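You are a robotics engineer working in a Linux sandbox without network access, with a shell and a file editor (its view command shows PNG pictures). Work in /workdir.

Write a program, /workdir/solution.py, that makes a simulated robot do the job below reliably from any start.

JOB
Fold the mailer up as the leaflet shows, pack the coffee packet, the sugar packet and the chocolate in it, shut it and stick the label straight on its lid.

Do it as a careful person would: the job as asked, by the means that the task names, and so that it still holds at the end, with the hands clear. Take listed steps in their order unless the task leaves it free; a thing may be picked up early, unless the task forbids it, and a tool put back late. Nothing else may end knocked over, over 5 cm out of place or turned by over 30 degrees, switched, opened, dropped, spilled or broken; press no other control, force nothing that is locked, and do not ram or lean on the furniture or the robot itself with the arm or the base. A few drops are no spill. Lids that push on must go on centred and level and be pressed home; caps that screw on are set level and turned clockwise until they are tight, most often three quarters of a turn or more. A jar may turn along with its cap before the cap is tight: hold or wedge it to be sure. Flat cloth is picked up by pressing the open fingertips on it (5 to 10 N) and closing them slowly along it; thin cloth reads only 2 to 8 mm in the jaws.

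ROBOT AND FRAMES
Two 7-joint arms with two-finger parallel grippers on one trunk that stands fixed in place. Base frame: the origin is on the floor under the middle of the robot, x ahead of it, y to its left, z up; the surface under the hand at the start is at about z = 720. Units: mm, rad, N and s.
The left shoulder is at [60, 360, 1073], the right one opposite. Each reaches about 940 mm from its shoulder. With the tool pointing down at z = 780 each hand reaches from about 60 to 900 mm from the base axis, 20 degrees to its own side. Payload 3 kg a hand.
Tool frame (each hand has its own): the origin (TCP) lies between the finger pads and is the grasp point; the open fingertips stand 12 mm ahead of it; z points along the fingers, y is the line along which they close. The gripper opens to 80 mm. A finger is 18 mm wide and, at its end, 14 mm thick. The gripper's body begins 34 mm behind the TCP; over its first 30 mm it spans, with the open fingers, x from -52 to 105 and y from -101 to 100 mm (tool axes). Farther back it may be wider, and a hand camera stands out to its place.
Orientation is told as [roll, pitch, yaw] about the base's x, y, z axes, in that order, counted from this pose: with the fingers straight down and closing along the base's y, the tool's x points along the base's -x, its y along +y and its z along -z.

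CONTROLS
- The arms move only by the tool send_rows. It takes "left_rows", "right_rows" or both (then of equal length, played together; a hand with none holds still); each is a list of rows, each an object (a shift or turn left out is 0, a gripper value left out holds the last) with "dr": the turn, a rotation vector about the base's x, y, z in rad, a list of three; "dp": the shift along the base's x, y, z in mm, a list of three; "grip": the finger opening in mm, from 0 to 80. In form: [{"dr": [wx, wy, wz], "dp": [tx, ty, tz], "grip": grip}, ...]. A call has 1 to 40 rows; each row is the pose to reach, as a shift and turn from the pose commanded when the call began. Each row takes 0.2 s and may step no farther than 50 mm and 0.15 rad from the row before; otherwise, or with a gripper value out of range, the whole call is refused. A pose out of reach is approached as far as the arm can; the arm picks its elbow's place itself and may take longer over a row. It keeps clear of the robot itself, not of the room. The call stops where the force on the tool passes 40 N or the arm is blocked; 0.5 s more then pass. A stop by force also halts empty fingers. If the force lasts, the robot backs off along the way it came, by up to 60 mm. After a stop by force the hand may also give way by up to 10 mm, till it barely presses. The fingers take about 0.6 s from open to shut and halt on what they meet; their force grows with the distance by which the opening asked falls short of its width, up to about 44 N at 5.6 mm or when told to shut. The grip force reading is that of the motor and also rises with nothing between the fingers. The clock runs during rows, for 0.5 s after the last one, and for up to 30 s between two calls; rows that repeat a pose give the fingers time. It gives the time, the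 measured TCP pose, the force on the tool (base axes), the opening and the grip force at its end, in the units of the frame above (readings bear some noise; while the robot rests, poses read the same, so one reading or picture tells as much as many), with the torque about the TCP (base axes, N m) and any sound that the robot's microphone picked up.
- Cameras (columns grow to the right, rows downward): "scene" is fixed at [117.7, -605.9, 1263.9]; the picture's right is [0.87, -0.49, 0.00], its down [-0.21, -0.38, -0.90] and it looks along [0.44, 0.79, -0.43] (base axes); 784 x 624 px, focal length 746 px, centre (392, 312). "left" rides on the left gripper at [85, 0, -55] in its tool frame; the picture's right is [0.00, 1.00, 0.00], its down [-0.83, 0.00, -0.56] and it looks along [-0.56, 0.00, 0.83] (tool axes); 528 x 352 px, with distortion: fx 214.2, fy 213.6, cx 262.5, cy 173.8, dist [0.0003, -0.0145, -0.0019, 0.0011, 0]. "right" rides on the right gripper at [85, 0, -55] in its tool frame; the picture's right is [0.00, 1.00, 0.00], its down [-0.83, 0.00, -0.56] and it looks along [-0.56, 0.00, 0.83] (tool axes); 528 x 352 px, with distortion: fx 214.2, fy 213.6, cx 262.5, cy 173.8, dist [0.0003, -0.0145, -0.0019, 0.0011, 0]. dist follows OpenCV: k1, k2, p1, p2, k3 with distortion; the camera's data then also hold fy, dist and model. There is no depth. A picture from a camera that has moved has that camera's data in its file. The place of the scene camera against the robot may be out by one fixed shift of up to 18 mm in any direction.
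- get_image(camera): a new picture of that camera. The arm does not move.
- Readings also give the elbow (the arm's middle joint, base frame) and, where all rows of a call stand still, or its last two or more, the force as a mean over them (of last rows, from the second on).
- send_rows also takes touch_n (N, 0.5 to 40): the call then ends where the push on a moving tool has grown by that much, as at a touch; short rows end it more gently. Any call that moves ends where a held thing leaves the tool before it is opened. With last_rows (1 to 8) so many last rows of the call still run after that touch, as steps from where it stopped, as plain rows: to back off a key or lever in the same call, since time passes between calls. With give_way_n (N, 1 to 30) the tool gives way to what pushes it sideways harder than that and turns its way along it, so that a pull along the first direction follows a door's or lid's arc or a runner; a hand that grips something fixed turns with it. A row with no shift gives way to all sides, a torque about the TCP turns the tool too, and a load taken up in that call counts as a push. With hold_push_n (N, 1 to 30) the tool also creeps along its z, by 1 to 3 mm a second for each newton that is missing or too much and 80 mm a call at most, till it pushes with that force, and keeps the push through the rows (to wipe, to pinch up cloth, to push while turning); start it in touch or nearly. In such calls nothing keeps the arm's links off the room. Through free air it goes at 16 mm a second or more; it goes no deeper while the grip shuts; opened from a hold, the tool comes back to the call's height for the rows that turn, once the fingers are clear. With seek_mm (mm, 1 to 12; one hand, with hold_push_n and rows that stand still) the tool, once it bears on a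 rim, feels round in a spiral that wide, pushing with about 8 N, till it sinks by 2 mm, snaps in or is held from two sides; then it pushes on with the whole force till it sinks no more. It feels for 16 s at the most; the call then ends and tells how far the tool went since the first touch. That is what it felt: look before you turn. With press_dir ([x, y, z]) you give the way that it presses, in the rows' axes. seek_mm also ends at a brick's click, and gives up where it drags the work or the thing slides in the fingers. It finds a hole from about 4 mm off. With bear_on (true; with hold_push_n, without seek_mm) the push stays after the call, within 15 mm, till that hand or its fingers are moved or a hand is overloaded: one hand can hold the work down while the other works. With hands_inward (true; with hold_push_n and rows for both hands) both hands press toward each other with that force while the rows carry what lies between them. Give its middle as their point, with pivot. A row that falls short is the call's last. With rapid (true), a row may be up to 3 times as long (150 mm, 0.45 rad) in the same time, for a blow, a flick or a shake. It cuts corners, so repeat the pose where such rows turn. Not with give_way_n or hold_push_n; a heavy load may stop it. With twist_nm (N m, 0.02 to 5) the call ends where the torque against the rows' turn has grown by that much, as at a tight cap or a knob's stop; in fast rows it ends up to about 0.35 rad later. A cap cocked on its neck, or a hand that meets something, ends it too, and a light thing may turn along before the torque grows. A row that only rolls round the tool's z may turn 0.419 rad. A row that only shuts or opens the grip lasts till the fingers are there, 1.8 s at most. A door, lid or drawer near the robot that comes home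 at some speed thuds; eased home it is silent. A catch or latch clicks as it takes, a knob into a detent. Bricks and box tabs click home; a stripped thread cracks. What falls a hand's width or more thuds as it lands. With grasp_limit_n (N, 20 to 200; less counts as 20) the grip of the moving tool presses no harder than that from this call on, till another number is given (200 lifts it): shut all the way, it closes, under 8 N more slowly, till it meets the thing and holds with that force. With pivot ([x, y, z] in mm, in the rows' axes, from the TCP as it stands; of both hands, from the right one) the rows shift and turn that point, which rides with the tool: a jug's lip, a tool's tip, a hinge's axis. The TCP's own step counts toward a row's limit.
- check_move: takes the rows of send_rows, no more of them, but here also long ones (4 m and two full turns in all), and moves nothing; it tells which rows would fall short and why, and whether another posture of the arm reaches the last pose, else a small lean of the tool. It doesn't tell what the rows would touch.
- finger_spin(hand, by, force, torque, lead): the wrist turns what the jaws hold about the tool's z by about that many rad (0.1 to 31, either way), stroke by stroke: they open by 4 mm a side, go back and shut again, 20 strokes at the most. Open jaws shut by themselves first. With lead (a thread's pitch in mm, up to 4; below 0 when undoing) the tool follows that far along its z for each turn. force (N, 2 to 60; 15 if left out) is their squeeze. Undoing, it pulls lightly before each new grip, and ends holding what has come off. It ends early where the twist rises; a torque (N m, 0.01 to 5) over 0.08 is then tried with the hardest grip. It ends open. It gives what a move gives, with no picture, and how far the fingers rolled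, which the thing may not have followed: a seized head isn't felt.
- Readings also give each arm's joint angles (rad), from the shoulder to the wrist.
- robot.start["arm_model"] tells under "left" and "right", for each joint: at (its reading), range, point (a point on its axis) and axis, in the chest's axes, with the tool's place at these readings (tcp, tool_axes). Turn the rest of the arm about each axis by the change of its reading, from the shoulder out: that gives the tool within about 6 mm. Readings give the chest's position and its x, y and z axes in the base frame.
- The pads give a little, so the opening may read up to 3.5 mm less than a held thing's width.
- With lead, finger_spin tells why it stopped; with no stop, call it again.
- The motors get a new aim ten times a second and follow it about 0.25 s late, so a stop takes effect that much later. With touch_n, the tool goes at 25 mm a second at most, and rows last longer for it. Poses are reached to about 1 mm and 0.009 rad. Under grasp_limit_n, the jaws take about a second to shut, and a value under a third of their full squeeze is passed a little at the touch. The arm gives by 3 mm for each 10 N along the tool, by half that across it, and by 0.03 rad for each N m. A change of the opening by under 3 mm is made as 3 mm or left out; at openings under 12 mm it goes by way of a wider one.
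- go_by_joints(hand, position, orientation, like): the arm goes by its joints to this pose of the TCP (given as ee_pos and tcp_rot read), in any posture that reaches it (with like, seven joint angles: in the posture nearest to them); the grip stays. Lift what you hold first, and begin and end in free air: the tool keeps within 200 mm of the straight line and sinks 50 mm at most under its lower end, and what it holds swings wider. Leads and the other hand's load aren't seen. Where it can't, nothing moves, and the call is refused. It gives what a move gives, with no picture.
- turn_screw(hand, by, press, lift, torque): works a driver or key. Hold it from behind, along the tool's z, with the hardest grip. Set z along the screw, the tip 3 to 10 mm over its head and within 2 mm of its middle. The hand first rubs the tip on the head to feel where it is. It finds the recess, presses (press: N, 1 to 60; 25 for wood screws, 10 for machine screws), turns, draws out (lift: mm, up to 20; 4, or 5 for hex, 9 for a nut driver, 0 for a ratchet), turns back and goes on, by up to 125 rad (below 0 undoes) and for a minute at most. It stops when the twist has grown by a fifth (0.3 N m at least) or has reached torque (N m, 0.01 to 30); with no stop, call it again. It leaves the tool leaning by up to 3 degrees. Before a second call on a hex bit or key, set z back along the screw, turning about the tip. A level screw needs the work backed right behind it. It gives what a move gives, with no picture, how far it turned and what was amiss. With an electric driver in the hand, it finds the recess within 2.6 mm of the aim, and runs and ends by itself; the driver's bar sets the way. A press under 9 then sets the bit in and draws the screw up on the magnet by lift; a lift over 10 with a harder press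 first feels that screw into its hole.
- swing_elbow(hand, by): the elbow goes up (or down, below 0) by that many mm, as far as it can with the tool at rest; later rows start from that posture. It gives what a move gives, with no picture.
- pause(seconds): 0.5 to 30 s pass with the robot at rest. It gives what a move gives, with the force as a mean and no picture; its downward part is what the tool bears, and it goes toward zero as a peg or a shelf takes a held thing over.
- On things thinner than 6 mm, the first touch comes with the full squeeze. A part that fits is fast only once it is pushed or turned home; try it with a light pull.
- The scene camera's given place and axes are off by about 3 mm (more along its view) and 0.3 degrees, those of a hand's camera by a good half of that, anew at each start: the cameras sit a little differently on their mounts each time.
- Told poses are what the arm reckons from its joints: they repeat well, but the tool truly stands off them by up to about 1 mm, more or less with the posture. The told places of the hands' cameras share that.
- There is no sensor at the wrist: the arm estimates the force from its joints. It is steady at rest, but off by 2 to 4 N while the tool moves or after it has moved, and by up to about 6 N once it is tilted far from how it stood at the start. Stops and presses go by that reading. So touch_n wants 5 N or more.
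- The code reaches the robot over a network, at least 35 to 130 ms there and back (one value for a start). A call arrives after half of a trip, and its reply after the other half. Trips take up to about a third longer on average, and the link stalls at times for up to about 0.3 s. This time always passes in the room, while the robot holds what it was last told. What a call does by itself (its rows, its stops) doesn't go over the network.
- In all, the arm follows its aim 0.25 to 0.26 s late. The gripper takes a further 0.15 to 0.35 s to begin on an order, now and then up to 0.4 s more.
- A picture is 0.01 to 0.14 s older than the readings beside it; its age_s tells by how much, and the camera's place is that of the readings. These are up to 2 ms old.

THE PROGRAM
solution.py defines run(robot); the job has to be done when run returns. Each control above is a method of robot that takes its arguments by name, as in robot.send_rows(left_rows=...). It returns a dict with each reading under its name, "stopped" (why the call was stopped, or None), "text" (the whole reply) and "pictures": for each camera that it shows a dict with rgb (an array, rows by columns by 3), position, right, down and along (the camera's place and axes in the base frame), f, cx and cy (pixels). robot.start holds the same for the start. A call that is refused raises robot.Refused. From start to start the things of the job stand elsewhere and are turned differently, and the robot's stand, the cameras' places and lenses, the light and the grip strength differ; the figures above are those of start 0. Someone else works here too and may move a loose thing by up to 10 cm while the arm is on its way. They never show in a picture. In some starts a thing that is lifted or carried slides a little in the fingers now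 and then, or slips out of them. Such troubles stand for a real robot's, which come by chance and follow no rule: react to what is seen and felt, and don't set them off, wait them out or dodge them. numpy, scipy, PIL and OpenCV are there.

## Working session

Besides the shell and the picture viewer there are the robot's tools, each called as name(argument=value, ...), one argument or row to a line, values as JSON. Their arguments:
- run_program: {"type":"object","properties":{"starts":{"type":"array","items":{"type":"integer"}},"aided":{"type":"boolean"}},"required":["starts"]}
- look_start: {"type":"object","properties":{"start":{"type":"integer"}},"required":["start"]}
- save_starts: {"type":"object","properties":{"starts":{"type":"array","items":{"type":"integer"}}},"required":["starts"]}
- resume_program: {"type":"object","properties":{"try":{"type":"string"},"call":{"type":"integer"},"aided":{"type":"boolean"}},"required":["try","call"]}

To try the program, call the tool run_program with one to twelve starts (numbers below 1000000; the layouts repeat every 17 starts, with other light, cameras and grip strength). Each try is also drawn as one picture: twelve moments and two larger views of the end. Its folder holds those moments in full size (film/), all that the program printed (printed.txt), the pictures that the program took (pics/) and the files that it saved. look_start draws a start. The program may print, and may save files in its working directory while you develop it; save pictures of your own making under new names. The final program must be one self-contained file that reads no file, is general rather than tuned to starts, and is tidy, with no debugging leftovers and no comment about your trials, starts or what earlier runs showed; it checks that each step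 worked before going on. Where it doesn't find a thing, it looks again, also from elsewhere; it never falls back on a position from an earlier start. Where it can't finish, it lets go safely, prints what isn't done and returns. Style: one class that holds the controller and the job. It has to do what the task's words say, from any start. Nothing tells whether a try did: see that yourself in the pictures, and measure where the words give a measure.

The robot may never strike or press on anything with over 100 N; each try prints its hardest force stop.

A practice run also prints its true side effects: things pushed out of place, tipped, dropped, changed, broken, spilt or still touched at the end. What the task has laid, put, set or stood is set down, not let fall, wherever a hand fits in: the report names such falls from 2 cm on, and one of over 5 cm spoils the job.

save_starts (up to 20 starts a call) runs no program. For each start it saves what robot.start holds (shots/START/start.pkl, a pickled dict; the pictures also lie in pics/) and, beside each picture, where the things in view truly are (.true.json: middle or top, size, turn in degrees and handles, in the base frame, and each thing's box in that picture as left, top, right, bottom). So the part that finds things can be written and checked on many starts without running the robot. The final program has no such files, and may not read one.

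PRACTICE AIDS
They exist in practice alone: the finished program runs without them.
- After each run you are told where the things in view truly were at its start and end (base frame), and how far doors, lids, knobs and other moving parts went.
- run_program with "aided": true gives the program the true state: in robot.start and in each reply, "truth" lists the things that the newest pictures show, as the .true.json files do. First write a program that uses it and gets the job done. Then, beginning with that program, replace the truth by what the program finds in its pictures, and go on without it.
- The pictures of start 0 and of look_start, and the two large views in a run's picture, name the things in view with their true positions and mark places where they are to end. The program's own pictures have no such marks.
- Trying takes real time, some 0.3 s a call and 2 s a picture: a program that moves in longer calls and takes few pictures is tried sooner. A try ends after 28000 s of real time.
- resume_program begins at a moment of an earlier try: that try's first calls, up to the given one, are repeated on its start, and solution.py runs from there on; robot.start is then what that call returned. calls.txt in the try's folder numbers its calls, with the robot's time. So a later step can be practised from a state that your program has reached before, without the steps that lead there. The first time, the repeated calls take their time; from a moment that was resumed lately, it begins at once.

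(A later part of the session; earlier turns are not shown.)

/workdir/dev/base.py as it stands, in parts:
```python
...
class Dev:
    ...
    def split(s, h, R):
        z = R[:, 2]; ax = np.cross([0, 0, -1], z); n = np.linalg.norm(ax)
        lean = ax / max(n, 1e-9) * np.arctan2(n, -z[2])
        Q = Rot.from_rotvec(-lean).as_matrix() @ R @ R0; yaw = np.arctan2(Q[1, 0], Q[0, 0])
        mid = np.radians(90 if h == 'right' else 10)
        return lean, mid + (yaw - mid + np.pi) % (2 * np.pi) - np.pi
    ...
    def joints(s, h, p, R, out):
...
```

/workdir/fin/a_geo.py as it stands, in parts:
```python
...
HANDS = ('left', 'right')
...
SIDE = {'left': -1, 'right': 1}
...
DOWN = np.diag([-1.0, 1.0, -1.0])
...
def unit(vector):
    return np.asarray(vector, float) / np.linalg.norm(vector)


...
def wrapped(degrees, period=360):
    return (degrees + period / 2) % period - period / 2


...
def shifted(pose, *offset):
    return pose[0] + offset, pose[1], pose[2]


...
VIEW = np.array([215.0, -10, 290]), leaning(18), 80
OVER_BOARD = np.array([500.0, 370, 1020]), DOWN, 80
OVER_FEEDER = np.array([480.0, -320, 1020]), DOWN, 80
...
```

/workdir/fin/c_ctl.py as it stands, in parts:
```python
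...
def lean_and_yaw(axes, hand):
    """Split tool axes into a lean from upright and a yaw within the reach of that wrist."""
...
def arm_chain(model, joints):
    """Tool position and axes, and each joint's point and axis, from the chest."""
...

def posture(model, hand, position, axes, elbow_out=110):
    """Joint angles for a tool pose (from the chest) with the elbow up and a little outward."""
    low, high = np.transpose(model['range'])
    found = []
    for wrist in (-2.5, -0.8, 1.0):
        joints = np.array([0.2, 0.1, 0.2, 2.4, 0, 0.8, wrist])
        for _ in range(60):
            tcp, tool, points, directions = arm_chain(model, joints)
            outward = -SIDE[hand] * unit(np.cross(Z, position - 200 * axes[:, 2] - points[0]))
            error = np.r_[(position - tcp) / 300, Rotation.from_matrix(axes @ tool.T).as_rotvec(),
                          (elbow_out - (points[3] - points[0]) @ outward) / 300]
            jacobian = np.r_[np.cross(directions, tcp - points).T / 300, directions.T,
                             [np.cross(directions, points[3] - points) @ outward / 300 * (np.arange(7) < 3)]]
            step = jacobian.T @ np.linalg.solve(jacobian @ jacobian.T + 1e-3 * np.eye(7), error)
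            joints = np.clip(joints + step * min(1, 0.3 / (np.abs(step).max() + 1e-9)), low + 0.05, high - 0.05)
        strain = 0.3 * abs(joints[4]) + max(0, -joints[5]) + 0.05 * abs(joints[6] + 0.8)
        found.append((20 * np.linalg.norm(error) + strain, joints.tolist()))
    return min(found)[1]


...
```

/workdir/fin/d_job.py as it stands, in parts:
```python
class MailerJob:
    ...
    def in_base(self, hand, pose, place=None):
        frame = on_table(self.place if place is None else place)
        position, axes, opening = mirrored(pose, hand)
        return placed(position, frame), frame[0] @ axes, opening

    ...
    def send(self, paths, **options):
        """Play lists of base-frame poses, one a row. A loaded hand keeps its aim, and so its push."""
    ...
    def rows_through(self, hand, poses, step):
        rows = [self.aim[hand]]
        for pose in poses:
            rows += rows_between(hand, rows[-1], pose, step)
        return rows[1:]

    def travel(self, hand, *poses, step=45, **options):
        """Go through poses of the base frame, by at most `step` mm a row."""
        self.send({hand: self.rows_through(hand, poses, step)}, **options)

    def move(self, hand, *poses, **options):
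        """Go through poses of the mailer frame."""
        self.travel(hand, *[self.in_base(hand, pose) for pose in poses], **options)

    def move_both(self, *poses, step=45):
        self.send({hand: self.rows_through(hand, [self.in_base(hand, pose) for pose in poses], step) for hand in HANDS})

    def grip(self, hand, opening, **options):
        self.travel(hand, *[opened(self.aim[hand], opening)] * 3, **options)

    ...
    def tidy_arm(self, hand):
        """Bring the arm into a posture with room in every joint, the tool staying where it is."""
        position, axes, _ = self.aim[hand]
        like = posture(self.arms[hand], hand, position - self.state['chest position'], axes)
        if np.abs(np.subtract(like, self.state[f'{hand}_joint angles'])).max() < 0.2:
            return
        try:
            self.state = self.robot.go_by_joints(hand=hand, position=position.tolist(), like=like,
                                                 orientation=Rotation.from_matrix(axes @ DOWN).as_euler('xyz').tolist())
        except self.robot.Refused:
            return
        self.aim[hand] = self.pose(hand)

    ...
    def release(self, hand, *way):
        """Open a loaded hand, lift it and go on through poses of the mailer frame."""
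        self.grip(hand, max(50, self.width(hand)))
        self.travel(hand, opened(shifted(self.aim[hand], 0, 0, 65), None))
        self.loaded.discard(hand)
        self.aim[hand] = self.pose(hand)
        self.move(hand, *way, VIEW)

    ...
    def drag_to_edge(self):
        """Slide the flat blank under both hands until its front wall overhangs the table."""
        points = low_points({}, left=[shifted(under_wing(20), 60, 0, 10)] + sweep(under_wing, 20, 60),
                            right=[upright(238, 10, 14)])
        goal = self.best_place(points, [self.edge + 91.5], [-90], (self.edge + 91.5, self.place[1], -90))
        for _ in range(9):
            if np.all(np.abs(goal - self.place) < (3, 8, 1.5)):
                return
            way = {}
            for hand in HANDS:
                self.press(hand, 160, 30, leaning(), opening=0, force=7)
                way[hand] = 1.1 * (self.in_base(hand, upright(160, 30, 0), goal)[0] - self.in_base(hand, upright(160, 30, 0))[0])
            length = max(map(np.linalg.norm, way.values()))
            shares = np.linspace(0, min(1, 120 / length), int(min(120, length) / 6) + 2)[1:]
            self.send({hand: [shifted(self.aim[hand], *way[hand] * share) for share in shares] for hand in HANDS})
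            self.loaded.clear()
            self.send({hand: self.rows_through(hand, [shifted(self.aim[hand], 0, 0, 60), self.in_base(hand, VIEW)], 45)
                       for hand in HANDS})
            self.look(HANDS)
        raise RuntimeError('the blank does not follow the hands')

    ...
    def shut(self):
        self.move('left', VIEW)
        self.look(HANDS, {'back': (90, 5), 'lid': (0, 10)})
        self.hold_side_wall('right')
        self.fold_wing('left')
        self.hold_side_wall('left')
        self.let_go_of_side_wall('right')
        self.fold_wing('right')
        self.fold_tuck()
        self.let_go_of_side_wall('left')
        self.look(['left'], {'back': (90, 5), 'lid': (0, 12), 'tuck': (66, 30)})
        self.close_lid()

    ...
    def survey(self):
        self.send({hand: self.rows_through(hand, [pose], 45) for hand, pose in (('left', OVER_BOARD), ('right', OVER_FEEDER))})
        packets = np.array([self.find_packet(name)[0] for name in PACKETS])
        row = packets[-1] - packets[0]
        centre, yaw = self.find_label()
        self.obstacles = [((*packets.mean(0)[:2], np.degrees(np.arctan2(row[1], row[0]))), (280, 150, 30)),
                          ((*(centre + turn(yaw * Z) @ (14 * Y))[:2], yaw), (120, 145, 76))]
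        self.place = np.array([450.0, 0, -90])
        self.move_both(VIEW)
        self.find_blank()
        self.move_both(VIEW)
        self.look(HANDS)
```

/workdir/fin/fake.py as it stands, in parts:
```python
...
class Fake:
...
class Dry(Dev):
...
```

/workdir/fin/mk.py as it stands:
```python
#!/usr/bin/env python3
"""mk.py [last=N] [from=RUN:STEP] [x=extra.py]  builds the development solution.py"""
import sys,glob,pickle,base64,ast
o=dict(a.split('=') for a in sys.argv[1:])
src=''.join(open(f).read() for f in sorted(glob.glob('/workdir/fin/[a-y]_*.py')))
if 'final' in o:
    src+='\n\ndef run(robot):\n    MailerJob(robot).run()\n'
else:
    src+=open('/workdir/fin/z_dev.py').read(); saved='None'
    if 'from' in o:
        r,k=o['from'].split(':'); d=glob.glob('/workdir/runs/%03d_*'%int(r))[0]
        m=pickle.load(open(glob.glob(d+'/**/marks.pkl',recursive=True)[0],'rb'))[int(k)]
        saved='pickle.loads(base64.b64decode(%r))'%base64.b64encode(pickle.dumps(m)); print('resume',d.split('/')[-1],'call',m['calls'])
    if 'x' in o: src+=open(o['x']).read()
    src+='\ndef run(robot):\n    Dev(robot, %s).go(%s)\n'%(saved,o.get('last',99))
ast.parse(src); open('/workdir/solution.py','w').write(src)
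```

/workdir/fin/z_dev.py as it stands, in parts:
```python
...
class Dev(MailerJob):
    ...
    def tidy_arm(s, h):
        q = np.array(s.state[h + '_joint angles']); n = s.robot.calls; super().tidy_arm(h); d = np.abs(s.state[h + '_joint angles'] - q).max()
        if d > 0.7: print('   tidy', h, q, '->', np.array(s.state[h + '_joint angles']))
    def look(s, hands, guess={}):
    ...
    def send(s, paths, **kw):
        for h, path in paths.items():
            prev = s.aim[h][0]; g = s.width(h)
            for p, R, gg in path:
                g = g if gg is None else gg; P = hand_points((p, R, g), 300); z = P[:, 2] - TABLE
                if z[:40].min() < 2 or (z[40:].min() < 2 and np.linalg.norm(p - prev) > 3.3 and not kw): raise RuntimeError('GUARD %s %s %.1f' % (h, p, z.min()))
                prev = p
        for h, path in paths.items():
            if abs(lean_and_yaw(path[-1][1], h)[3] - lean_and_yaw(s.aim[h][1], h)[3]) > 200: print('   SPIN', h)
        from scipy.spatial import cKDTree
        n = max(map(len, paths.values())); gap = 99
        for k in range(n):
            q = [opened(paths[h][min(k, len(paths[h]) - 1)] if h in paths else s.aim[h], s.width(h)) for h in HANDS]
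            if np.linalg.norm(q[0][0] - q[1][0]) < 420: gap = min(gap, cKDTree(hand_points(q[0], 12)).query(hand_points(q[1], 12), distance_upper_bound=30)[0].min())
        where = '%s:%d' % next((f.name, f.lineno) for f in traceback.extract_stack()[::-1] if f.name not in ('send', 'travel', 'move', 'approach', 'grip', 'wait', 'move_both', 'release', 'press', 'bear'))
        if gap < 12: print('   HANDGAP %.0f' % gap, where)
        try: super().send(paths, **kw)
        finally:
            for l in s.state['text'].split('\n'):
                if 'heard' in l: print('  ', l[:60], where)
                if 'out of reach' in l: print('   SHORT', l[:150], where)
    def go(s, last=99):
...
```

run_program(
  starts=[0,4,10,15],
  aided=true,
)

```text
start 0: the program ran to its end; ended at 34 s after 21 calls; force stops 0; side effects: none; picture: runs/079_start0/film.png
truly, at the start (base frame, mm): mailer middle [459.0, 109.0, 721.0], turned -54.0 degrees; coffee packet middle [476.0, 484.0, 738.0], turned -85.0 degrees; mailer inside top [462.0, 111.0, 723.0], turned -54.0 degrees; sugar packet middle [564.0, 487.0, 737.0], turned -90.0 degrees; chocolate middle [652.0, 490.0, 736.0], turned -86.0 degrees; label middle [600.0, -202.0, 795.0], turned -71.0 degrees; mailer front wall middle [373.0, 48.0, 721.0], turned to 0.0 degrees (shut 90.0, open 0.0); mailer left back ear middle [464.0, 281.0, 721.0], turned to 0.0 degrees (shut 90.0, open 0.0); mailer left lid wing middle [557.0, 333.0, 721.0], turned to 0.0 degrees (shut 90.0, open 0.0); mailer right front ear middle [454.0, -62.0, 721.0], turned to -0.0 degrees (shut 90.0, open 0.0); order board middle [571.0, 487.0, 735.0], turned -88.0 degrees; mailer left inner wall middle [328.0, 291.0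, 721.0], turned to 0.0 degrees (shut 90.0, open 0.0); mailer right outer wall middle [543.0, -9.0, 721.0], turned to 0.0 degrees (shut 90.0, open 0.0); mailer left wall top middle [351.0, 259.0, 721.0], turned to 0.0 degrees (shut 90.0, open 0.0); mailer left outer wall middle [374.0, 227.0, 721.0], turned to 0.0 degrees (shut 90.0, open 0.0); mailer left front ear middle [294.0, 159.0, 721.0], turned to -0.0 degrees (shut 90.0, open 0.0)
truly, at the end (base frame, mm): mailer middle [459.0, 109.0, 721.0], turned -54.0 degrees; coffee packet middle [476.0, 484.0, 738.0], turned -85.0 degrees; mailer inside top [462.0, 111.0, 723.0], turned -54.0 degrees; sugar packet middle [564.0, 487.0, 737.0], turned -90.0 degrees; chocolate middle [652.0, 490.0, 736.0], turned -86.0 degrees; label middle [600.0, -202.0, 795.0], turned -71.0 degrees; mailer left wall top middle [351.0, 259.0, 721.0], turned to 0.0 degrees (shut 90.0, open 0.0); mailer left inner wall middle [328.0, 291.0, 721.0], turned to 0.0 degrees (shut 90.0, open 0.0); mailer left outer wall middle [374.0, 227.0, 721.0], turned to 0.0 degrees (shut 90.0, open 0.0); mailer left front ear middle [294.0, 159.0, 721.0], turned to -0.0 degrees (shut 90.0, open 0.0); mailer left back ear middle [464.0, 281.0, 721.0], turned to 0.0 degrees (shut 90.0, open 0.0); label feeder middle [625.0, -193.0, 757.0], turned -71.0 degrees; mailer right inner wall middle [590.0, -73.0, 721.0], turned to 0.0 degrees (shut 90.0, open 0.0); mailer right wall top middle [567.0, -41.0, 721.0], turned to 0.0 degrees (shut 90.0, open 0.0); mailer right outer wall middle [543.0, -9.0, 721.0], turned to 0.0 degrees (shut 90.0, open 0.0); mailer right front ear middle [454.0, -62.0, 721.0], turned to -0.0 degrees (shut 90.0, open 0.0)
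truly, parts that move: mailer front wall turns from 90 (shut) to 0 (open) degrees: 0 at the start, 0 to 0 on the way, 0 at the end; mailer left back ear turns from 90 (shut) to 0 (open) degrees: 0 at the start, 0 to 0 on the way, 0 at the end; mailer left lid wing turns from 90 (shut) to 0 (open) degrees: 0 at the start, 0 to 0 on the way, 0 at the end; mailer right front ear turns from 90 (shut) to 0 (open) degrees: -0 at the start, -0 to -0 on the way, -0 at the end; mailer left inner wall turns from 90 (shut) to 0 (open) degrees: 0 at the start, 0 to 0 on the way, 0 at the end; mailer right outer wall turns from 90 (shut) to 0 (open) degrees: 0 at the start, 0 to 0 on the way, 0 at the end; mailer left wall top turns from 90 (shut) to 0 (open) degrees: 0 at the start, 0 to 0 on the way, 0 at the end; mailer left outer wall turns from 90 (shut) to 0 (open) degrees: 0 at the start, 0 to 0 on the way, 0 at the end
#0 c0
   tidy left [ 0.4 -0.4 -0.1  2.7  0.4  0.8 -1.5] -> [-2.1  0.5  2.3  2.7 -0.1  0.8 -1.2]
   tidy right [ 0.9 -0.5 -0.6  2.7  0.1  0.8 -1.3] -> [-2.1  0.5  2.3  2.7 -0.1  0.8 -1.2]
 find_blank t19 c11 [458.8 109.  -54.3] 
 edge [  0.8 200.5   2.8 289.5]
   SHORT left hand out of reach, approached as far as the arm can: row 5 (row 5: the arm would meet the robot's body; short by 4.0 mm and 0.017 rad) survey:859
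   tidy left [-2.1  1.5  2.1  3.  -1.   1.2 -0. ] -> [ 1.  -1.5 -1.   3.  -1.   1.3 -0. ]
   tidy right [-1.8 -0.4  2.1  1.9  0.7  1.2 -2.2] -> [-0.6  0.5  1.1  1.9 -0.1  1.  -1.6]
 survey t32 c17 [458.6 109.  -54.2] 
#1 c17
   SHORT left hand out of reach, approached as far as the arm can: row 1 (row 1: the arm would meet the robot's body; short by 8.0 mm and 0.017 rad) drag_to_edge:531
FAIL a pose is out of reach [('raise_back_wall', 582), ('drag_to_edge', 531), ('press', 494), ('move', 450), ('travel', 446)]
 .fail t34 c21 [458.6 109.  -54.2]

start 4: the program ran to its end; ended at 37 s after 25 calls; force stops 0; side effects: parcel right side is still touched; parcel left side is still touched; picture: runs/079_start4/film.png
truly, at the start (base frame, mm): mailer middle [374.0, -87.0, 721.0], turned -97.0 degrees; coffee packet middle [441.0, 300.0, 738.0], turned -96.0 degrees; mailer inside top [377.0, -87.0, 723.0], turned -97.0 degrees; sugar packet middle [528.0, 286.0, 737.0], turned -101.0 degrees; chocolate middle [615.0, 272.0, 736.0], turned -97.0 degrees; label middle [495.0, -445.0, 795.0], turned -94.0 degrees; order board middle [535.0, 285.0, 735.0], turned -99.0 degrees; mailer right lid wing middle [567.0, -236.0, 721.0], turned to 0.0 degrees (shut 90.0, open 0.0); mailer left inner wall middle [401.0, 136.0, 721.0], turned to 0.0 degrees (shut 90.0, open 0.0); mailer tuck flap middle [681.0, -124.0, 721.0], turned to -0.0 degrees (shut 90.0, open 0.0); mailer left wall top middle [396.0, 97.0, 721.0], turned to 0.0 degrees (shut 90.0, open 0.0); mailer lid middle [581.0, -112.0, 721.0], turned to 0.0 degrees (shut 90.0, open 0.0); mailer leaflet middle [902.0, -129.0, 853.0], turned -90.0 degrees; mailer left outer wall middle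 [391.0, 57.0, 721.0], turned to 0.0 degrees (shut 90.0, open 0.0); mailer left back ear middle [494.0, 36.0, 721.0], turned to 0.0 degrees (shut 90.0, open 0.0); mailer right back ear middle [460.0, -235.0, 721.0], turned to 0.0 degrees (shut 90.0, open 0.0)
truly, at the end (base frame, mm): mailer middle [374.0, -86.0, 722.0], turned -97.0 degrees; mailer inside top [378.0, -87.0, 723.0], turned -97.0 degrees; label middle [495.0, -445.0, 795.0], turned -94.0 degrees; mailer left outer wall middle [391.0, 57.0, 721.0], turned to -0.0 degrees (shut 90.0, open 0.0); mailer right outer wall middle [356.0, -230.0, 721.0], turned to -0.0 degrees (shut 90.0, open 0.0); mailer right wall top middle [351.0, -270.0, 721.0], turned to 0.1 degrees (shut 90.0, open 0.0); mailer left wall top middle [396.0, 97.0, 722.0], turned to 0.1 degrees (shut 90.0, open 0.0); mailer right inner wall middle [346.0, -309.0, 722.0], turned to -0.0 degrees (shut 90.0, open 0.0); mailer left inner wall middle [401.0, 136.0, 722.0], turned to -0.0 degrees (shut 90.0, open 0.0); mailer left back ear middle [494.0, 36.0, 722.0], turned to 0.0 degrees (shut 90.0, open 0.0); mailer right back ear middle [460.0, -234.0, 722.0], turned to 0.0 degrees (shut 90.0, open 0.0); mailer right front ear middle [253.0, -209.0, 722.0], turned to 0.0 degrees (shut 90.0, open 0.0); mailer left front ear middle [287.0, 62.0, 722.0], turned to 0.0 degrees (shut 90.0, open 0.0); mailer back wall middle [479.0, -99.0, 721.0], turned to 0.0 degrees (shut 90.0, open 0.0); mailer left lid wing middle [598.0, 11.0, 722.0], turned to 0.0 degrees (shut 90.0, open 0.0); mailer right lid wing middle [567.0, -236.0, 722.0], turned to 0.0 degrees (shut 90.0, open 0.0)
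truly, parts that move: mailer right lid wing turns from 90 (shut) to 0 (open) degrees: 0 at the start, 0 to 0 on the way, 0 at the end; mailer left inner wall turns from 90 (shut) to 0 (open) degrees: 0 at the start, 0 to 0 on the way, -0 at the end; mailer tuck flap turns from 90 (shut) to 0 (open) degrees: -0 at the start, -0 to -0 on the way, -0 at the end; mailer left wall top turns from 90 (shut) to 0 (open) degrees: 0 at the start, 0 to 0.1 on the way, 0.1 at the end; mailer lid turns from 90 (shut) to 0 (open) degrees: 0 at the start, 0 to 0 on the way, 0 at the end; mailer left outer wall turns from 90 (shut) to 0 (open) degrees: 0 at the start, 0 to 0 on the way, -0 at the end; mailer left back ear turns from 90 (shut) to 0 (open) degrees: 0 at the start, 0 to 0 on the way, 0 at the end; mailer right back ear turns from 90 (shut) to 0 (open) degrees: 0 at the start, 0 to 0 on the way, 0 at the end
#0 c0
   tidy left [ 0.5 -0.4 -0.2  2.7  0.3  0.8 -1.5] -> [-2.1  0.5  2.3  2.7 -0.1  0.8 -1.2]
   tidy right [ 0.5 -0.4 -0.2  2.7  0.3  0.8 -1.5] -> [-2.1  0.5  2.3  2.7 -0.1  0.8 -1.2]
 find_blank t16 c11 [373.6 -86.6 -97.1] 
 edge [  3.2 239.5   1.3 218.5]
   tidy right [-2.4  1.1  2.4  3.  -0.4  1.  -1. ] -> [ 0.4 -0.9 -0.4  3.  -0.   0.9 -1.3]
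 survey t25 c16 [373.6 -86.6 -97.1] 
#1 c16
FAIL GUARD left [417.3  68.  732.5] 0.2 [('raise_back_wall', 582)]
 .fail t37 c25 [373.6 -86.4 -97.1]

start 10: the program ran to its end; ended at 32 s after 24 calls; force stops 0; side effects: parcel right side is still touched; parcel left side is still touched; picture: runs/079_start10/film.png
truly, at the start (base frame, mm): mailer middle [502.0, 31.0, 721.0], turned -99.0 degrees; coffee packet middle [567.0, 423.0, 738.0], turned -101.0 degrees; mailer inside top [506.0, 30.0, 723.0], turned -99.0 degrees; sugar packet middle [652.0, 403.0, 737.0], turned -106.0 degrees; chocolate middle [738.0, 382.0, 736.0], turned -102.0 degrees; label middle [658.0, -249.0, 795.0], turned -103.0 degrees; mailer right outer wall middle [479.0, -113.0, 721.0], turned to 0.0 degrees (shut 90.0, open 0.0); mailer right back ear middle [583.0, -120.0, 721.0], turned to 0.0 degrees (shut 90.0, open 0.0); mailer right wall top middle [473.0, -152.0, 721.0], turned to 0.0 degrees (shut 90.0, open 0.0); order board middle [659.0, 401.0, 735.0], turned -104.0 degrees; mailer right inner wall middle [467.0, -191.0, 721.0], turned to 0.0 degrees (shut 90.0, open 0.0); mailer back wall middle [606.0, 14.0, 721.0], turned to -0.0 degrees (shut 90.0, open 0.0); mailer right front ear middle [377.0, -88.0, 721.0], turned to -0.0 degrees (shut 90.0, open 0.0); mailer left inner wall middle [537.0, 252.0, 721.0], turned to 0.0 degrees (shut 90.0, open 0.0); mailer front wall middle [398.0, 47.0, 721.0], turned to 0.0 degrees (shut 90.0, open 0.0); mailer right lid wing middle [690.0, -125.0, 721.0], turned to 0.0 degrees (shut 90.0, open 0.0)
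truly, at the end (base frame, mm): mailer middle [502.0, 31.0, 722.0], turned -99.0 degrees; coffee packet middle [567.0, 423.0, 738.0], turned -101.0 degrees; sugar packet middle [652.0, 403.0, 737.0], turned -106.0 degrees; chocolate middle [738.0, 382.0, 736.0], turned -102.0 degrees; mailer right outer wall middle [479.0, -112.0, 721.0], turned to -0.0 degrees (shut 90.0, open 0.0); mailer left outer wall middle [524.0, 175.0, 721.0], turned to -0.0 degrees (shut 90.0, open 0.0); mailer right wall top middle [473.0, -151.0, 721.0], turned to 0.1 degrees (shut 90.0, open 0.0); mailer left wall top middle [531.0, 214.0, 722.0], turned to 0.1 degrees (shut 90.0, open 0.0); mailer right inner wall middle [467.0, -190.0, 722.0], turned to -0.0 degrees (shut 90.0, open 0.0); mailer left inner wall middle [537.0, 253.0, 722.0], turned to -0.0 degrees (shut 90.0, open 0.0); mailer left back ear middle [626.0, 150.0, 722.0], turned to 0.0 degrees (shut 90.0, open 0.0); mailer right back ear middle [584.0, -119.0, 722.0], turned to 0.0 degrees (shut 90.0, open 0.0); mailer right front ear middle [378.0, -87.0, 722.0], turned to -0.0 degrees (shut 90.0, open 0.0); mailer left front ear middle [420.0, 182.0, 722.0], turned to -0.0 degrees (shut 90.0, open 0.0); mailer back wall middle [606.0, 15.0, 721.0], turned to 0.0 degrees (shut 90.0, open 0.0); mailer left lid wing middle [729.0, 122.0, 722.0], turned to 0.0 degrees (shut 90.0, open 0.0)
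truly, parts that move: mailer right outer wall turns from 90 (shut) to 0 (open) degrees: 0 at the start, 0 to 0 on the way, -0 at the end; mailer right back ear turns from 90 (shut) to 0 (open) degrees: 0 at the start, 0 to 0 on the way, 0 at the end; mailer right wall top turns from 90 (shut) to 0 (open) degrees: 0 at the start, 0 to 0.1 on the way, 0.1 at the end; mailer right inner wall turns from 90 (shut) to 0 (open) degrees: 0 at the start, 0 to 0 on the way, -0 at the end; mailer back wall turns from 90 (shut) to 0 (open) degrees: -0 at the start, -0 to -0 on the way, 0 at the end; mailer right front ear turns from 90 (shut) to 0 (open) degrees: -0 at the start, -0 to -0 on the way, -0 at the end; mailer left inner wall turns from 90 (shut) to 0 (open) degrees: 0 at the start, 0 to 0 on the way, -0 at the end; mailer front wall turns from 90 (shut) to 0 (open) degrees: 0 at the start, 0 to 0 on the way, 0 at the end
#0 c0
   tidy left [ 0.3 -0.4 -0.1  2.7  0.4  0.8 -1.6] -> [-2.1  0.6  2.3  2.7 -0.1  0.8 -1.2]
   tidy right [ 0.6 -0.4 -0.4  2.7  0.2  0.8 -1.4] -> [-2.1  0.6  2.3  2.7 -0.1  0.7 -1.2]
 find_blank t16 c11 [502.   30.8 -99. ] 
 edge [  2.6 342.5   2.5 341.5]
 survey t18 c15 [502.  31. -99.] 
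#1 c15
FAIL GUARD left [551.8 183.1 732.9] 0.6 [('raise_back_wall', 582)]
 .fail t31 c24 [502.   31.2 -99. ]

start 15: the program ran to its end; ended at 37 s after 25 calls; force stops 0; side effects: parcel right side is still touched; parcel left side is still touched; picture: runs/079_start15/film.png
truly, at the start (base frame, mm): mailer middle [400.0, 102.0, 721.0], turned -84.0 degrees; coffee packet middle [452.0, 454.0, 738.0], turned -87.0 degrees; mailer inside top [404.0, 102.0, 723.0], turned -84.0 degrees; sugar packet middle [540.0, 454.0, 737.0], turned -92.0 degrees; chocolate middle [628.0, 454.0, 736.0], turned -88.0 degrees; label middle [581.0, -236.0, 795.0], turned -92.0 degrees; mailer left inner wall middle [376.0, 324.0, 721.0], turned to 0.0 degrees (shut 90.0, open 0.0); mailer right lid wing middle [623.0, 0.0, 721.0], turned to 0.0 degrees (shut 90.0, open 0.0); mailer left wall top middle [380.0, 285.0, 721.0], turned to 0.0 degrees (shut 90.0, open 0.0); order board middle [547.0, 454.0, 735.0], turned -90.0 degrees; mailer left outer wall middle [384.0, 246.0, 721.0], turned to 0.0 degrees (shut 90.0, open 0.0); mailer leaflet middle [882.0, 87.0, 853.0], turned -90.0 degrees; mailer left back ear middle [489.0, 248.0, 721.0], turned to 0.0 degrees (shut 90.0, open 0.0); mailer right back ear middle [518.0, -23.0, 721.0], turned to 0.0 degrees (shut 90.0, open 0.0); label feeder middle [607.0, -237.0, 757.0], turned -92.0 degrees; mailer lid middle [608.0, 124.0, 721.0], turned to 0.0 degrees (shut 90.0, open 0.0)
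truly, at the end (base frame, mm): mailer middle [400.0, 102.0, 722.0], turned -84.0 degrees; label middle [581.0, -236.0, 795.0], turned -92.0 degrees; mailer left outer wall middle [384.0, 246.0, 721.0], turned to -0.0 degrees (shut 90.0, open 0.0); mailer right outer wall middle [415.0, -42.0, 721.0], turned to -0.0 degrees (shut 90.0, open 0.0); mailer left wall top middle [380.0, 286.0, 722.0], turned to 0.2 degrees (shut 90.0, open 0.0); mailer right wall top middle [420.0, -82.0, 721.0], turned to 0.1 degrees (shut 90.0, open 0.0); mailer left inner wall middle [375.0, 325.0, 722.0], turned to -0.0 degrees (shut 90.0, open 0.0); mailer right inner wall middle [424.0, -121.0, 722.0], turned to -0.0 degrees (shut 90.0, open 0.0); mailer right back ear middle [518.0, -22.0, 722.0], turned to 0.0 degrees (shut 90.0, open 0.0); mailer left back ear middle [488.0, 249.0, 722.0], turned to 0.0 degrees (shut 90.0, open 0.0); mailer left front ear middle [281.0, 226.0, 722.0], turned to 0.0 degrees (shut 90.0, open 0.0); mailer right front ear middle [311.0, -45.0, 722.0], turned to -0.0 degrees (shut 90.0, open 0.0); mailer back wall middle [505.0, 114.0, 721.0], turned to 0.0 degrees (shut 90.0, open 0.0); mailer right lid wing middle [622.0, 1.0, 722.0], turned to 0.0 degrees (shut 90.0, open 0.0); mailer left lid wing middle [595.0, 249.0, 722.0], turned to 0.0 degrees (shut 90.0, open 0.0); mailer front wall middle [295.0, 91.0, 722.0], turned to -0.0 degrees (shut 90.0, open 0.0)
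truly, parts that move: mailer left inner wall turns from 90 (shut) to 0 (open) degrees: 0 at the start, 0 to 0 on the way, -0 at the end; mailer right lid wing turns from 90 (shut) to 0 (open) degrees: 0 at the start, 0 to 0 on the way, 0 at the end; mailer left wall top turns from 90 (shut) to 0 (open) degrees: 0 at the start, 0 to 0.2 on the way, 0.2 at the end; mailer left outer wall turns from 90 (shut) to 0 (open) degrees: 0 at the start, 0 to 0 on the way, -0 at the end; mailer left back ear turns from 90 (shut) to 0 (open) degrees: 0 at the start, 0 to 0 on the way, 0 at the end; mailer right back ear turns from 90 (shut) to 0 (open) degrees: 0 at the start, 0 to 0 on the way, 0 at the end; mailer lid turns from 90 (shut) to 0 (open) degrees: 0 at the start, 0 to 0 on the way, 0 at the end; mailer left lid wing turns from 90 (shut) to 0 (open) degrees: 0 at the start, 0 to 0 on the way, 0 at the end
#0 c0
   tidy left [ 0.3 -0.4 -0.   2.7  0.4  0.8 -1.6] -> [-2.1  0.5  2.3  2.7 -0.1  0.8 -1.2]
   tidy right [ 0.7 -0.4 -0.4  2.7  0.2  0.8 -1.4] -> [-2.1  0.6  2.3  2.7 -0.1  0.8 -1.2]
 find_blank t16 c11 [400.2 101.5 -83.6] 
 edge [  3.3 241.5   3.3 242.5]
   tidy left [-2.4  1.   2.3  2.9 -0.4  1.  -1.1] -> [ 0.4 -0.8 -0.4  2.9 -0.   0.9 -1.4]
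 survey t25 c16 [400.  101.6 -83.6] 
#1 c16
FAIL GUARD left [410.  261.3 733.1] 0.8 [('raise_back_wall', 582)]
 .fail t37 c25 [399.6 102.2 -83.8]
```

```bash
cd /workdir/fin; python - <<'EOF'
s=open('z_dev.py').read()
s=s.replace("np.linalg.norm(p - prev) > 3.3 and not kw)","np.linalg.norm(p - prev) > 3.3 and not kw and h not in s.loaded and p[2] < prev[2])")
s=s.replace("""        finally:
            for l in s.state['text']""","""        finally:
            s.log.append(dict(kind='move', where=where, call=s.robot.calls, hands=list(paths), place=None if s.place is None else s.place.copy(), **{k: v for k, v in s.state.items() if k not in ('pictures', 'truth', 'arm_model')}))
            for l in s.state['text']""")
open('z_dev.py','w').write(s)
EOF
./mk.py; cat > /tmp/post.py <<'EOF'
import sys; sys.argv=['',7]
src=open('/workdir/fin/fake.py').read().split('import os;')[0]
exec(src)
import os; os.chdir('/tmp'); import io,contextlib
d=Dry(Fake(7))
with contextlib.redirect_stdout(io.StringIO()): d.go()
M=d.arms; chest=np.array([0,0,1073.])
def ik(h,p,R,out,q):
    m=M[h]; lo,hi=np.transpose(m['range'])
    for _ in range(40):
        tcp,tool,P,A=arm_chain(m,q); o=-SIDE[h]*unit(np.cross(Z,P[4]-P[0]))
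        e=np.r_[(p-tcp)/300,Rotation.from_matrix(R@tool.T).as_rotvec(),(out-(P[3]-P[0])@o)/300]
        J=np.r_[np.cross(A,tcp-P).T/300,A.T,[np.cross(A,P[3]-P)@o/300*(np.arange(7)<3)]]
        dq=J.T@np.linalg.solve(J@J.T+1e-3*np.eye(7),e); q=q+dq*min(1,0.3/(np.abs(dq).max()+1e-9))
        if np.abs(e).max()<2e-3: break
    return q,np.abs(e).max()
np.set_printoptions(precision=1)
for out in (0,100):
  res={}
  for h in HANDS:
    q=np.array([0.2,-0.2,0,2.4,0,0.8,0])
    for L in d.log:
        if L['kind']=='move' and h in L['hands']:
            R=Rotation.from_euler('xyz',L[h+'_tcp_rot']).as_matrix()@DOWN
            y=lean_and_yaw(R,h)[3]; q0=np.array([0.3,0.1,0.1,2.4,0,0.8,0.4+np.radians(y)*-SIDE[h]])
            q,e=ik(h,L[h+'_ee_pos']-chest,R,out,q0); res.setdefault((L['where'].split(':')[0],h[0]),[]).append([*q,e])
  print('out',out)
  for k,v in res.items():
    v=np.array(v); print('%-22s %s'%k,'q4<%.2f q5 %.1f..%.1f q6 %.1f..%.1f q7 %.1f..%.1f e%.2f'%(v[:,3].max(),v[:,4].min(),v[:,4].max(),v[:,5].min(),v[:,5].max(),v[:,6].min(),v[:,6].max(),v[:,7].max()))
EOF
python /tmp/post.py
```

```text
out 0
survey                 l q4<2.69 q5 0.0..0.4 q6 0.8..0.9 q7 -1.6..-0.0 e0.00
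raise_back_wall        l q4<2.69 q5 0.4..1.7 q6 0.8..1.6 q7 -2.1..0.1 e0.00
raise_front_wall       l q4<2.69 q5 -0.0..0.4 q6 0.8..0.8 q7 -2.3..-1.5 e0.00
turn_wing_back         l q4<2.56 q5 0.2..0.7 q6 0.2..1.5 q7 -2.9..-1.4 e0.00
fold_ears              l q4<2.69 q5 0.2..1.9 q6 0.0..0.8 q7 -2.3..0.5 e0.00
change_holder          l q4<2.73 q5 0.4..0.7 q6 0.2..0.8 q7 -1.5..-1.2 e0.00
get_under_flap         l q4<2.64 q5 0.5..1.7 q6 0.2..1.0 q7 -1.4..-1.3 e0.00
fold_side_wall         l q4<2.82 q5 0.4..1.7 q6 0.2..0.8 q7 -1.4..-0.7 e0.00
roll_side_wall         l q4<2.66 q5 -0.2..0.4 q6 0.2..0.7 q7 -1.4..0.9 e0.00
pack                   l q4<2.75 q5 -0.5..0.8 q6 0.2..0.9 q7 -1.7..1.0 e0.00
shut                   l q4<2.61 q5 0.4..0.4 q6 0.8..0.8 q7 -1.6..-1.6 e0.00
fold_wing              l q4<2.61 q5 -1.6..0.4 q6 0.1..1.1 q7 -1.9..2.0 e0.00
hold_side_wall         l q4<2.94 q5 -1.6..-0.6 q6 0.1..0.2 q7 0.9..2.0 e0.00
fold_tuck              l q4<2.47 q5 -1.6..-1.6 q6 0.1..0.1 q7 2.0..2.0 e0.00
let_go_of_side_wall    l q4<2.61 q5 -1.6..0.4 q6 0.1..0.8 q7 -1.6..2.0 e0.00
close_lid              l q4<2.61 q5 0.4..0.4 q6 0.8..0.8 q7 -1.6..-1.6 e0.00
survey                 r q4<2.73 q5 -0.0..0.4 q6 0.8..0.9 q7 -1.7..0.1 e0.00
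raise_back_wall        r q4<2.73 q5 -1.4..0.4 q6 0.0..0.9 q7 -2.8..2.0 e0.00
raise_front_wall       r q4<2.72 q5 0.0..1.0 q6 0.1..0.3 q7 -1.9..-1.1 e0.00
set_down               r q4<2.63 q5 0.8..1.1 q6 0.1..0.2 q7 -1.9..-1.6 e0.00
turn_wing_back         r q4<2.63 q5 0.1..1.1 q6 0.1..1.4 q7 -3.0..-1.7 e0.00
fold_ears              r q4<2.89 q5 0.3..2.1 q6 0.1..0.9 q7 -2.5..0.2 e0.00
change_holder          r q4<2.87 q5 0.4..1.1 q6 0.1..0.9 q7 -1.9..-1.5 e0.00
get_under_flap         r q4<2.57 q5 0.4..1.3 q6 0.2..1.0 q7 -1.8..-1.2 e0.00
fold_side_wall         r q4<2.65 q5 0.4..1.4 q6 0.2..1.0 q7 -1.8..-0.8 e0.00
stand_back_wall_up     r q4<2.63 q5 0.4..0.4 q6 0.9..0.9 q7 -1.7..-1.7 e0.00
roll_side_wall         r q4<2.63 q5 -0.3..0.4 q6 0.2..0.9 q7 -1.7..0.8 e0.00
leave                  r q4<2.62 q5 0.4..0.9 q6 0.2..0.8 q7 -1.7..-1.4 e0.00
hold_side_wall         r q4<2.94 q5 -1.6..-0.6 q6 0.1..0.2 q7 0.9..2.0 e0.00
fold_wing              r q4<2.61 q5 -1.6..0.4 q6 0.1..1.1 q7 -1.9..2.0 e0.00
let_go_of_side_wall    r q4<2.61 q5 -1.6..0.4 q6 0.1..0.8 q7 -1.6..2.0 e0.00
fold_tuck              r q4<2.64 q5 -2.3..-0.0 q6 0.9..1.7 q7 -1.2..1.4 e0.00
close_lid              r q4<2.61 q5 -0.0..0.4 q6 0.4..1.5 q7 -1.6..-0.7 e0.00
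label                  r q4<2.68 q5 -2.0..0.4 q6 -1.0..0.9 q7 -1.6..1.2 e0.00
out 100
survey                 l q4<2.71 q5 -0.4..0.0 q6 0.7..1.0 q7 -1.3..0.3 e0.00
raise_back_wall        l q4<2.71 q5 -0.0..1.5 q6 0.7..1.3 q7 -2.0..0.1 e0.00
raise_front_wall       l q4<2.71 q5 -0.5..-0.0 q6 0.7..0.9 q7 -2.0..-1.2 e0.00
turn_wing_back         l q4<2.58 q5 -0.9..0.2 q6 0.2..1.6 q7 -2.5..-0.2 e0.00
fold_ears              l q4<2.66 q5 -1.9..1.1 q6 0.1..0.7 q7 -2.2..2.5 e0.00
change_holder          l q4<2.73 q5 -0.9..-0.0 q6 0.2..0.7 q7 -1.1..-0.2 e0.00
get_under_flap         l q4<2.65 q5 -0.9..1.5 q6 0.2..0.9 q7 -1.3..-0.2 e0.00
fold_side_wall         l q4<2.86 q5 -0.9..1.6 q6 0.2..0.7 q7 -1.2..-0.2 e0.00
roll_side_wall         l q4<2.68 q5 -0.9..-0.0 q6 0.4..0.7 q7 -1.1..1.4 e0.00
pack                   l q4<2.76 q5 -1.0..-0.1 q6 0.2..1.0 q7 -1.2..1.3 e0.00
shut                   l q4<2.62 q5 -0.0..-0.0 q6 0.8..0.8 q7 -1.3..-1.3 e0.00
fold_wing              l q4<2.62 q5 -1.7..-0.0 q6 0.4..1.1 q7 -1.6..2.0 e0.00
hold_side_wall         l q4<2.86 q5 -1.7..-1.2 q6 0.4..0.5 q7 1.3..2.0 e0.00
fold_tuck              l q4<2.48 q5 -1.7..-1.7 q6 0.4..0.4 q7 2.0..2.0 e0.00
let_go_of_side_wall    l q4<2.62 q5 -1.7..-0.0 q6 0.4..0.8 q7 -1.3..2.0 e0.00
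close_lid              l q4<2.62 q5 -0.0..-0.0 q6 0.8..0.8 q7 -1.3..-1.3 e0.00
survey                 r q4<2.75 q5 -0.4..0.0 q6 0.8..1.0 q7 -1.4..0.4 e0.00
raise_back_wall        r q4<2.75 q5 -1.7..0.0 q6 0.3..0.8 q7 -2.4..2.0 e0.00
raise_front_wall       r q4<2.65 q5 -1.0..-0.7 q6 0.2..0.4 q7 -0.5..-0.3 e0.00
set_down               r q4<2.62 q5 -1.1..-0.9 q6 0.2..0.2 q7 -0.5..-0.2 e0.00
turn_wing_back         r q4<2.64 q5 -1.1..0.2 q6 0.2..1.5 q7 -2.7..-0.3 e0.00
fold_ears              r q4<2.86 q5 -1.2..1.0 q6 -0.3..0.8 q7 -2.3..1.2 e0.00
change_holder          r q4<2.87 q5 -1.1..0.0 q6 0.2..0.8 q7 -1.4..-0.3 e0.00
get_under_flap         r q4<2.62 q5 -0.9..0.9 q6 0.2..1.0 q7 -1.1..-0.5 e0.00
fold_side_wall         r q4<2.68 q5 -0.9..1.2 q6 0.2..0.8 q7 -1.4..-0.5 e0.00
stand_back_wall_up     r q4<2.64 q5 0.0..0.0 q6 0.8..0.8 q7 -1.4..-1.4 e0.00
roll_side_wall         r q4<2.64 q5 -1.1..0.0 q6 0.4..0.8 q7 -1.4..1.3 e0.00
leave                  r q4<2.62 q5 -1.0..-0.0 q6 0.2..0.8 q7 -1.3..-0.2 e0.00
hold_side_wall         r q4<2.86 q5 -1.7..-1.2 q6 0.4..0.5 q7 1.3..2.0 e0.00
fold_wing              r q4<2.62 q5 -1.7..-0.0 q6 0.4..1.1 q7 -1.6..2.0 e0.00
let_go_of_side_wall    r q4<2.62 q5 -1.7..-0.0 q6 0.4..0.8 q7 -1.3..2.0 e0.00
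fold_tuck              r q4<2.67 q5 -2.5..-0.4 q6 0.9..1.9 q7 -1.0..1.2 e0.00
close_lid              r q4<2.62 q5 -0.8..-0.0 q6 0.5..1.5 q7 -1.3..-0.2 e0.00
label                  r q4<2.62 q5 -3.3..-0.0 q6 0.1..1.0 q7 -1.3..1.2 e0.00
```

```bash
cd /workdir; for r in 075 076 077 079_start0; do awk '{if($4=="go_by_joints") printf "%s:%.1f ", $1, $2-p; p=$2}' runs/${r}*/calls.txt; echo; done; grep -h repose runs/05[6-9]*/printed.txt runs/06*/printed.txt runs/07[0-3]*/printed.txt | cut -c1-110 | sort -u | head -30; grep -n "repose" -A4 runs/059_start7/solution.py | sed -n 1,8p | cut -c1-260
```

```text
95:1.4 108:1.8 
95:1.4 108:1.8 121:2.6 137:3.5 149:1.1 162:2.5 
95:1.4 108:1.8 121:2.6 137:3.5 149:1.1 162:2.5 198:3.6 219:6.5 248:1.6 314:4.3 319:5.8 330:4.2 337:1.9 348:2.9 375:6.2 
7:5.3 8:6.1 13:7.7 14:2.8 
    goto(d,h,sidehold(50),(110,-20,130)); d.repose(h,120); goto(d,h,sidehold(50),(0,-15,50)); goto(d,h,sidehol
  File "solution.py", line 141, in repose
  repose left -0.66 0.51 0.92 2.00 0.18 1.04 -1.35 -> -0.65 0.51 0.91 2.00 0.18 1.05 -1.35 
  repose left -0.94 0.43 1.18 2.47 0.66 0.31 -1.86 -> -0.94 0.44 1.19 2.48 0.64 0.30 -1.84 
  repose left -1.46 0.38 1.83 2.83 -0.55 0.40 -0.70 -> -1.44 0.40 1.80 2.82 -0.59 0.41 -0.67 
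  repose refused right -2.25 0.41 2.37 2.96 -1.13 0.35 1.18 -> -2.07 0.49 2.18 2.95 -1.25 0.45 1.25 it found n
  repose right -0.97 0.42 1.09 2.16 0.17 0.98 -1.48 -> -0.95 0.41 1.08 2.16 0.18 0.98 -1.49 
  repose right -1.14 0.41 1.23 2.50 0.62 0.40 -1.94 -> -1.15 0.42 1.23 2.50 0.60 0.39 -1.93 
  repose right -1.58 0.43 2.06 2.65 -0.78 0.46 -0.56 -> -1.54 0.46 2.02 2.64 -0.83 0.49 -0.53 
  repose right -1.80 0.41 1.98 2.90 -0.50 0.42 -0.90 -> -1.78 0.42 1.95 2.89 -0.55 0.42 -0.88 
  repose right 0.82 -0.44 -1.05 2.76 0.39 0.78 -0.48 -> 0.80 -0.43 -1.02 2.76 0.42 0.78 -0.50 
  repose right 0.83 -0.44 -1.06 2.75 0.39 0.78 -0.49 -> 0.82 -0.42 -1.04 2.75 0.42 0.79 -0.52 
  repose right 0.84 -0.44 -1.07 2.75 0.39 0.78 -0.49 -> 0.82 -0.42 -1.04 2.75 0.42 0.79 -0.51 
139:    def repose(s, h, out=70):
140-        p, R = s.cmd[h]; q = s.joints(h, p, R, out)
141-        s.last = s.r.go_by_joints(hand=h, position=[float(v) for v in p], orientation=[float(v) for v in Rot.from_matrix(R @ R0).as_euler('xyz')], like=[float(v) for v in q])
142-        s.cmd[h] = s.pose(h)
143:        print('  repose', h, ' '.join('%.2f' % v for v in q), '->', ' '.join('%.2f' % v for v in s.last[h + '_joint angles']), s.last['stopped'] or '')
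144-# ---- mailer model (mailer frame: X right, Y toward the lid, z up from the table)
145-def mirror(half): return half + [(-x, y) for x, y in half[::-1]]
146-PANELS = {
```

```bash
cd /workdir/fin; python - <<'EOF'
import re
def rep(a,b,n=1):
    global s
    assert s.count(a)==n,(s.count(a),a); s=s.replace(a,b)
s=open('c_ctl.py').read()
rep('''def posture(model, hand, position, axes, elbow_out=110):
    """Joint angles for a tool pose (from the chest) with the elbow up and a little outward."""''',
'''def posture(model, hand, position, axes, now, elbow_out=110):
    """Joint angles for a tool pose (from the chest) with the elbow up and a little outward."""''')
rep('''    return min(found)[1]
''','''    joints = np.array(min(found)[1])
    twin = np.r_[wrapped(joints[0] + np.pi, 2 * np.pi), -joints[1], wrapped(joints[2] + np.pi, 2 * np.pi), joints[3:]]
    usable = np.all((low < twin) & (twin < high))
    return twin if usable and np.abs(twin - now).sum() < np.abs(joints - now).sum() else joints
''')
open('c_ctl.py','w').write(s)
s=open('d_job.py').read()
rep('''        like = posture(self.arms[hand], hand, position - self.state['chest position'], axes)
        if np.abs(np.subtract(like, self.state[f'{hand}_joint angles'])).max() < 0.2:
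''','''        now = np.array(self.state[f'{hand}_joint angles'])
        like = posture(self.arms[hand], hand, position - self.state['chest position'], axes, now)
        if np.abs(like - now).max() < 0.25:
''')
rep("like=like,","like=like.tolist(),")
i=s.index("    def move_both"); j=s.index("    def grip(")
s=s[:i]+'''    def outlook(self, hand):
        """Where a free hand waits, with its camera on the mailer."""
        return self.in_base(hand, VIEW, (max(self.place[0], 430), self.place[1], -90))

    def withdraw(self, hand, *poses):
        """Go through poses of the mailer frame and on to the outlook."""
        self.travel(hand, *[self.in_base(hand, pose) for pose in poses], self.outlook(hand))

    def travel_both(self, **poses):
        self.send({hand: self.rows_through(hand, poses[hand], 45) for hand in poses})

'''+s[j:]
rep("self.move(hand, *way, VIEW)","self.withdraw(hand, *way)")
rep('''            self.send({hand: self.rows_through(hand, [shifted(self.aim[hand], 0, 0, 60), self.in_base(hand, VIEW)], 45)
                       for hand in HANDS})''','''            self.travel_both(**{hand: [shifted(self.aim[hand], 0, 0, 60), self.outlook(hand)] for hand in HANDS})''')
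rep("self.move_both(VIEW)","self.travel_both(**{hand: [self.outlook(hand)] for hand in HANDS})",2)
rep("self.send({hand: self.rows_through(hand, [pose], 45) for hand, pose in (('left', OVER_BOARD), ('right', OVER_FEEDER))})","self.travel_both(left=[OVER_BOARD], right=[OVER_FEEDER])")
rep("self.move('left', VIEW)","self.withdraw('left')")
s,n=re.subn(r"self\.move\(([^\n]*(?:\n {18}[^\n]*)*), VIEW\)",r"self.withdraw(\1)",s); print(n)
open('d_job.py','w').write(s)
s=open('z_dev.py').read()
rep("""q = np.array(s.state[h + '_joint angles']); n = s.robot.calls; super().tidy_arm(h); d = np.abs(s.state[h + '_joint angles'] - q).max()
        if d > 0.7: print('   tidy', h, q, '->', np.array(s.state[h + '_joint angles']))""","""q = np.array(s.state[h + '_joint angles']); t = s.state['time']; super().tidy_arm(h); d = np.abs(s.state[h + '_joint angles'] - q).max()
        if d > 1.5: print('   tidy', h, q, '->', np.array(s.state[h + '_joint angles']), traceback.extract_stack()[-3].name)""")
rep("'move_both', ","'travel_both', 'withdraw', ")
open('z_dev.py','w').write(s)
EOF
grep -n VIEW d_job.py; ./mk.py;  python fake.py 7 | grep -v 'look\|HANDGAP' | tr '\n' '|'
```

```text
11
83:        return self.in_base(hand, VIEW, (max(self.place[0], 430), self.place[1], -90))
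#0 c0|#1 c3|#2 c37|#3 c48|#4 c71|#5 c79|#6 c102|#7 c131|#8 c139|#9 c169|#10 c175|#11 c184|#12 c193|#13 c202|#14 c251|4.965009927749634|
```

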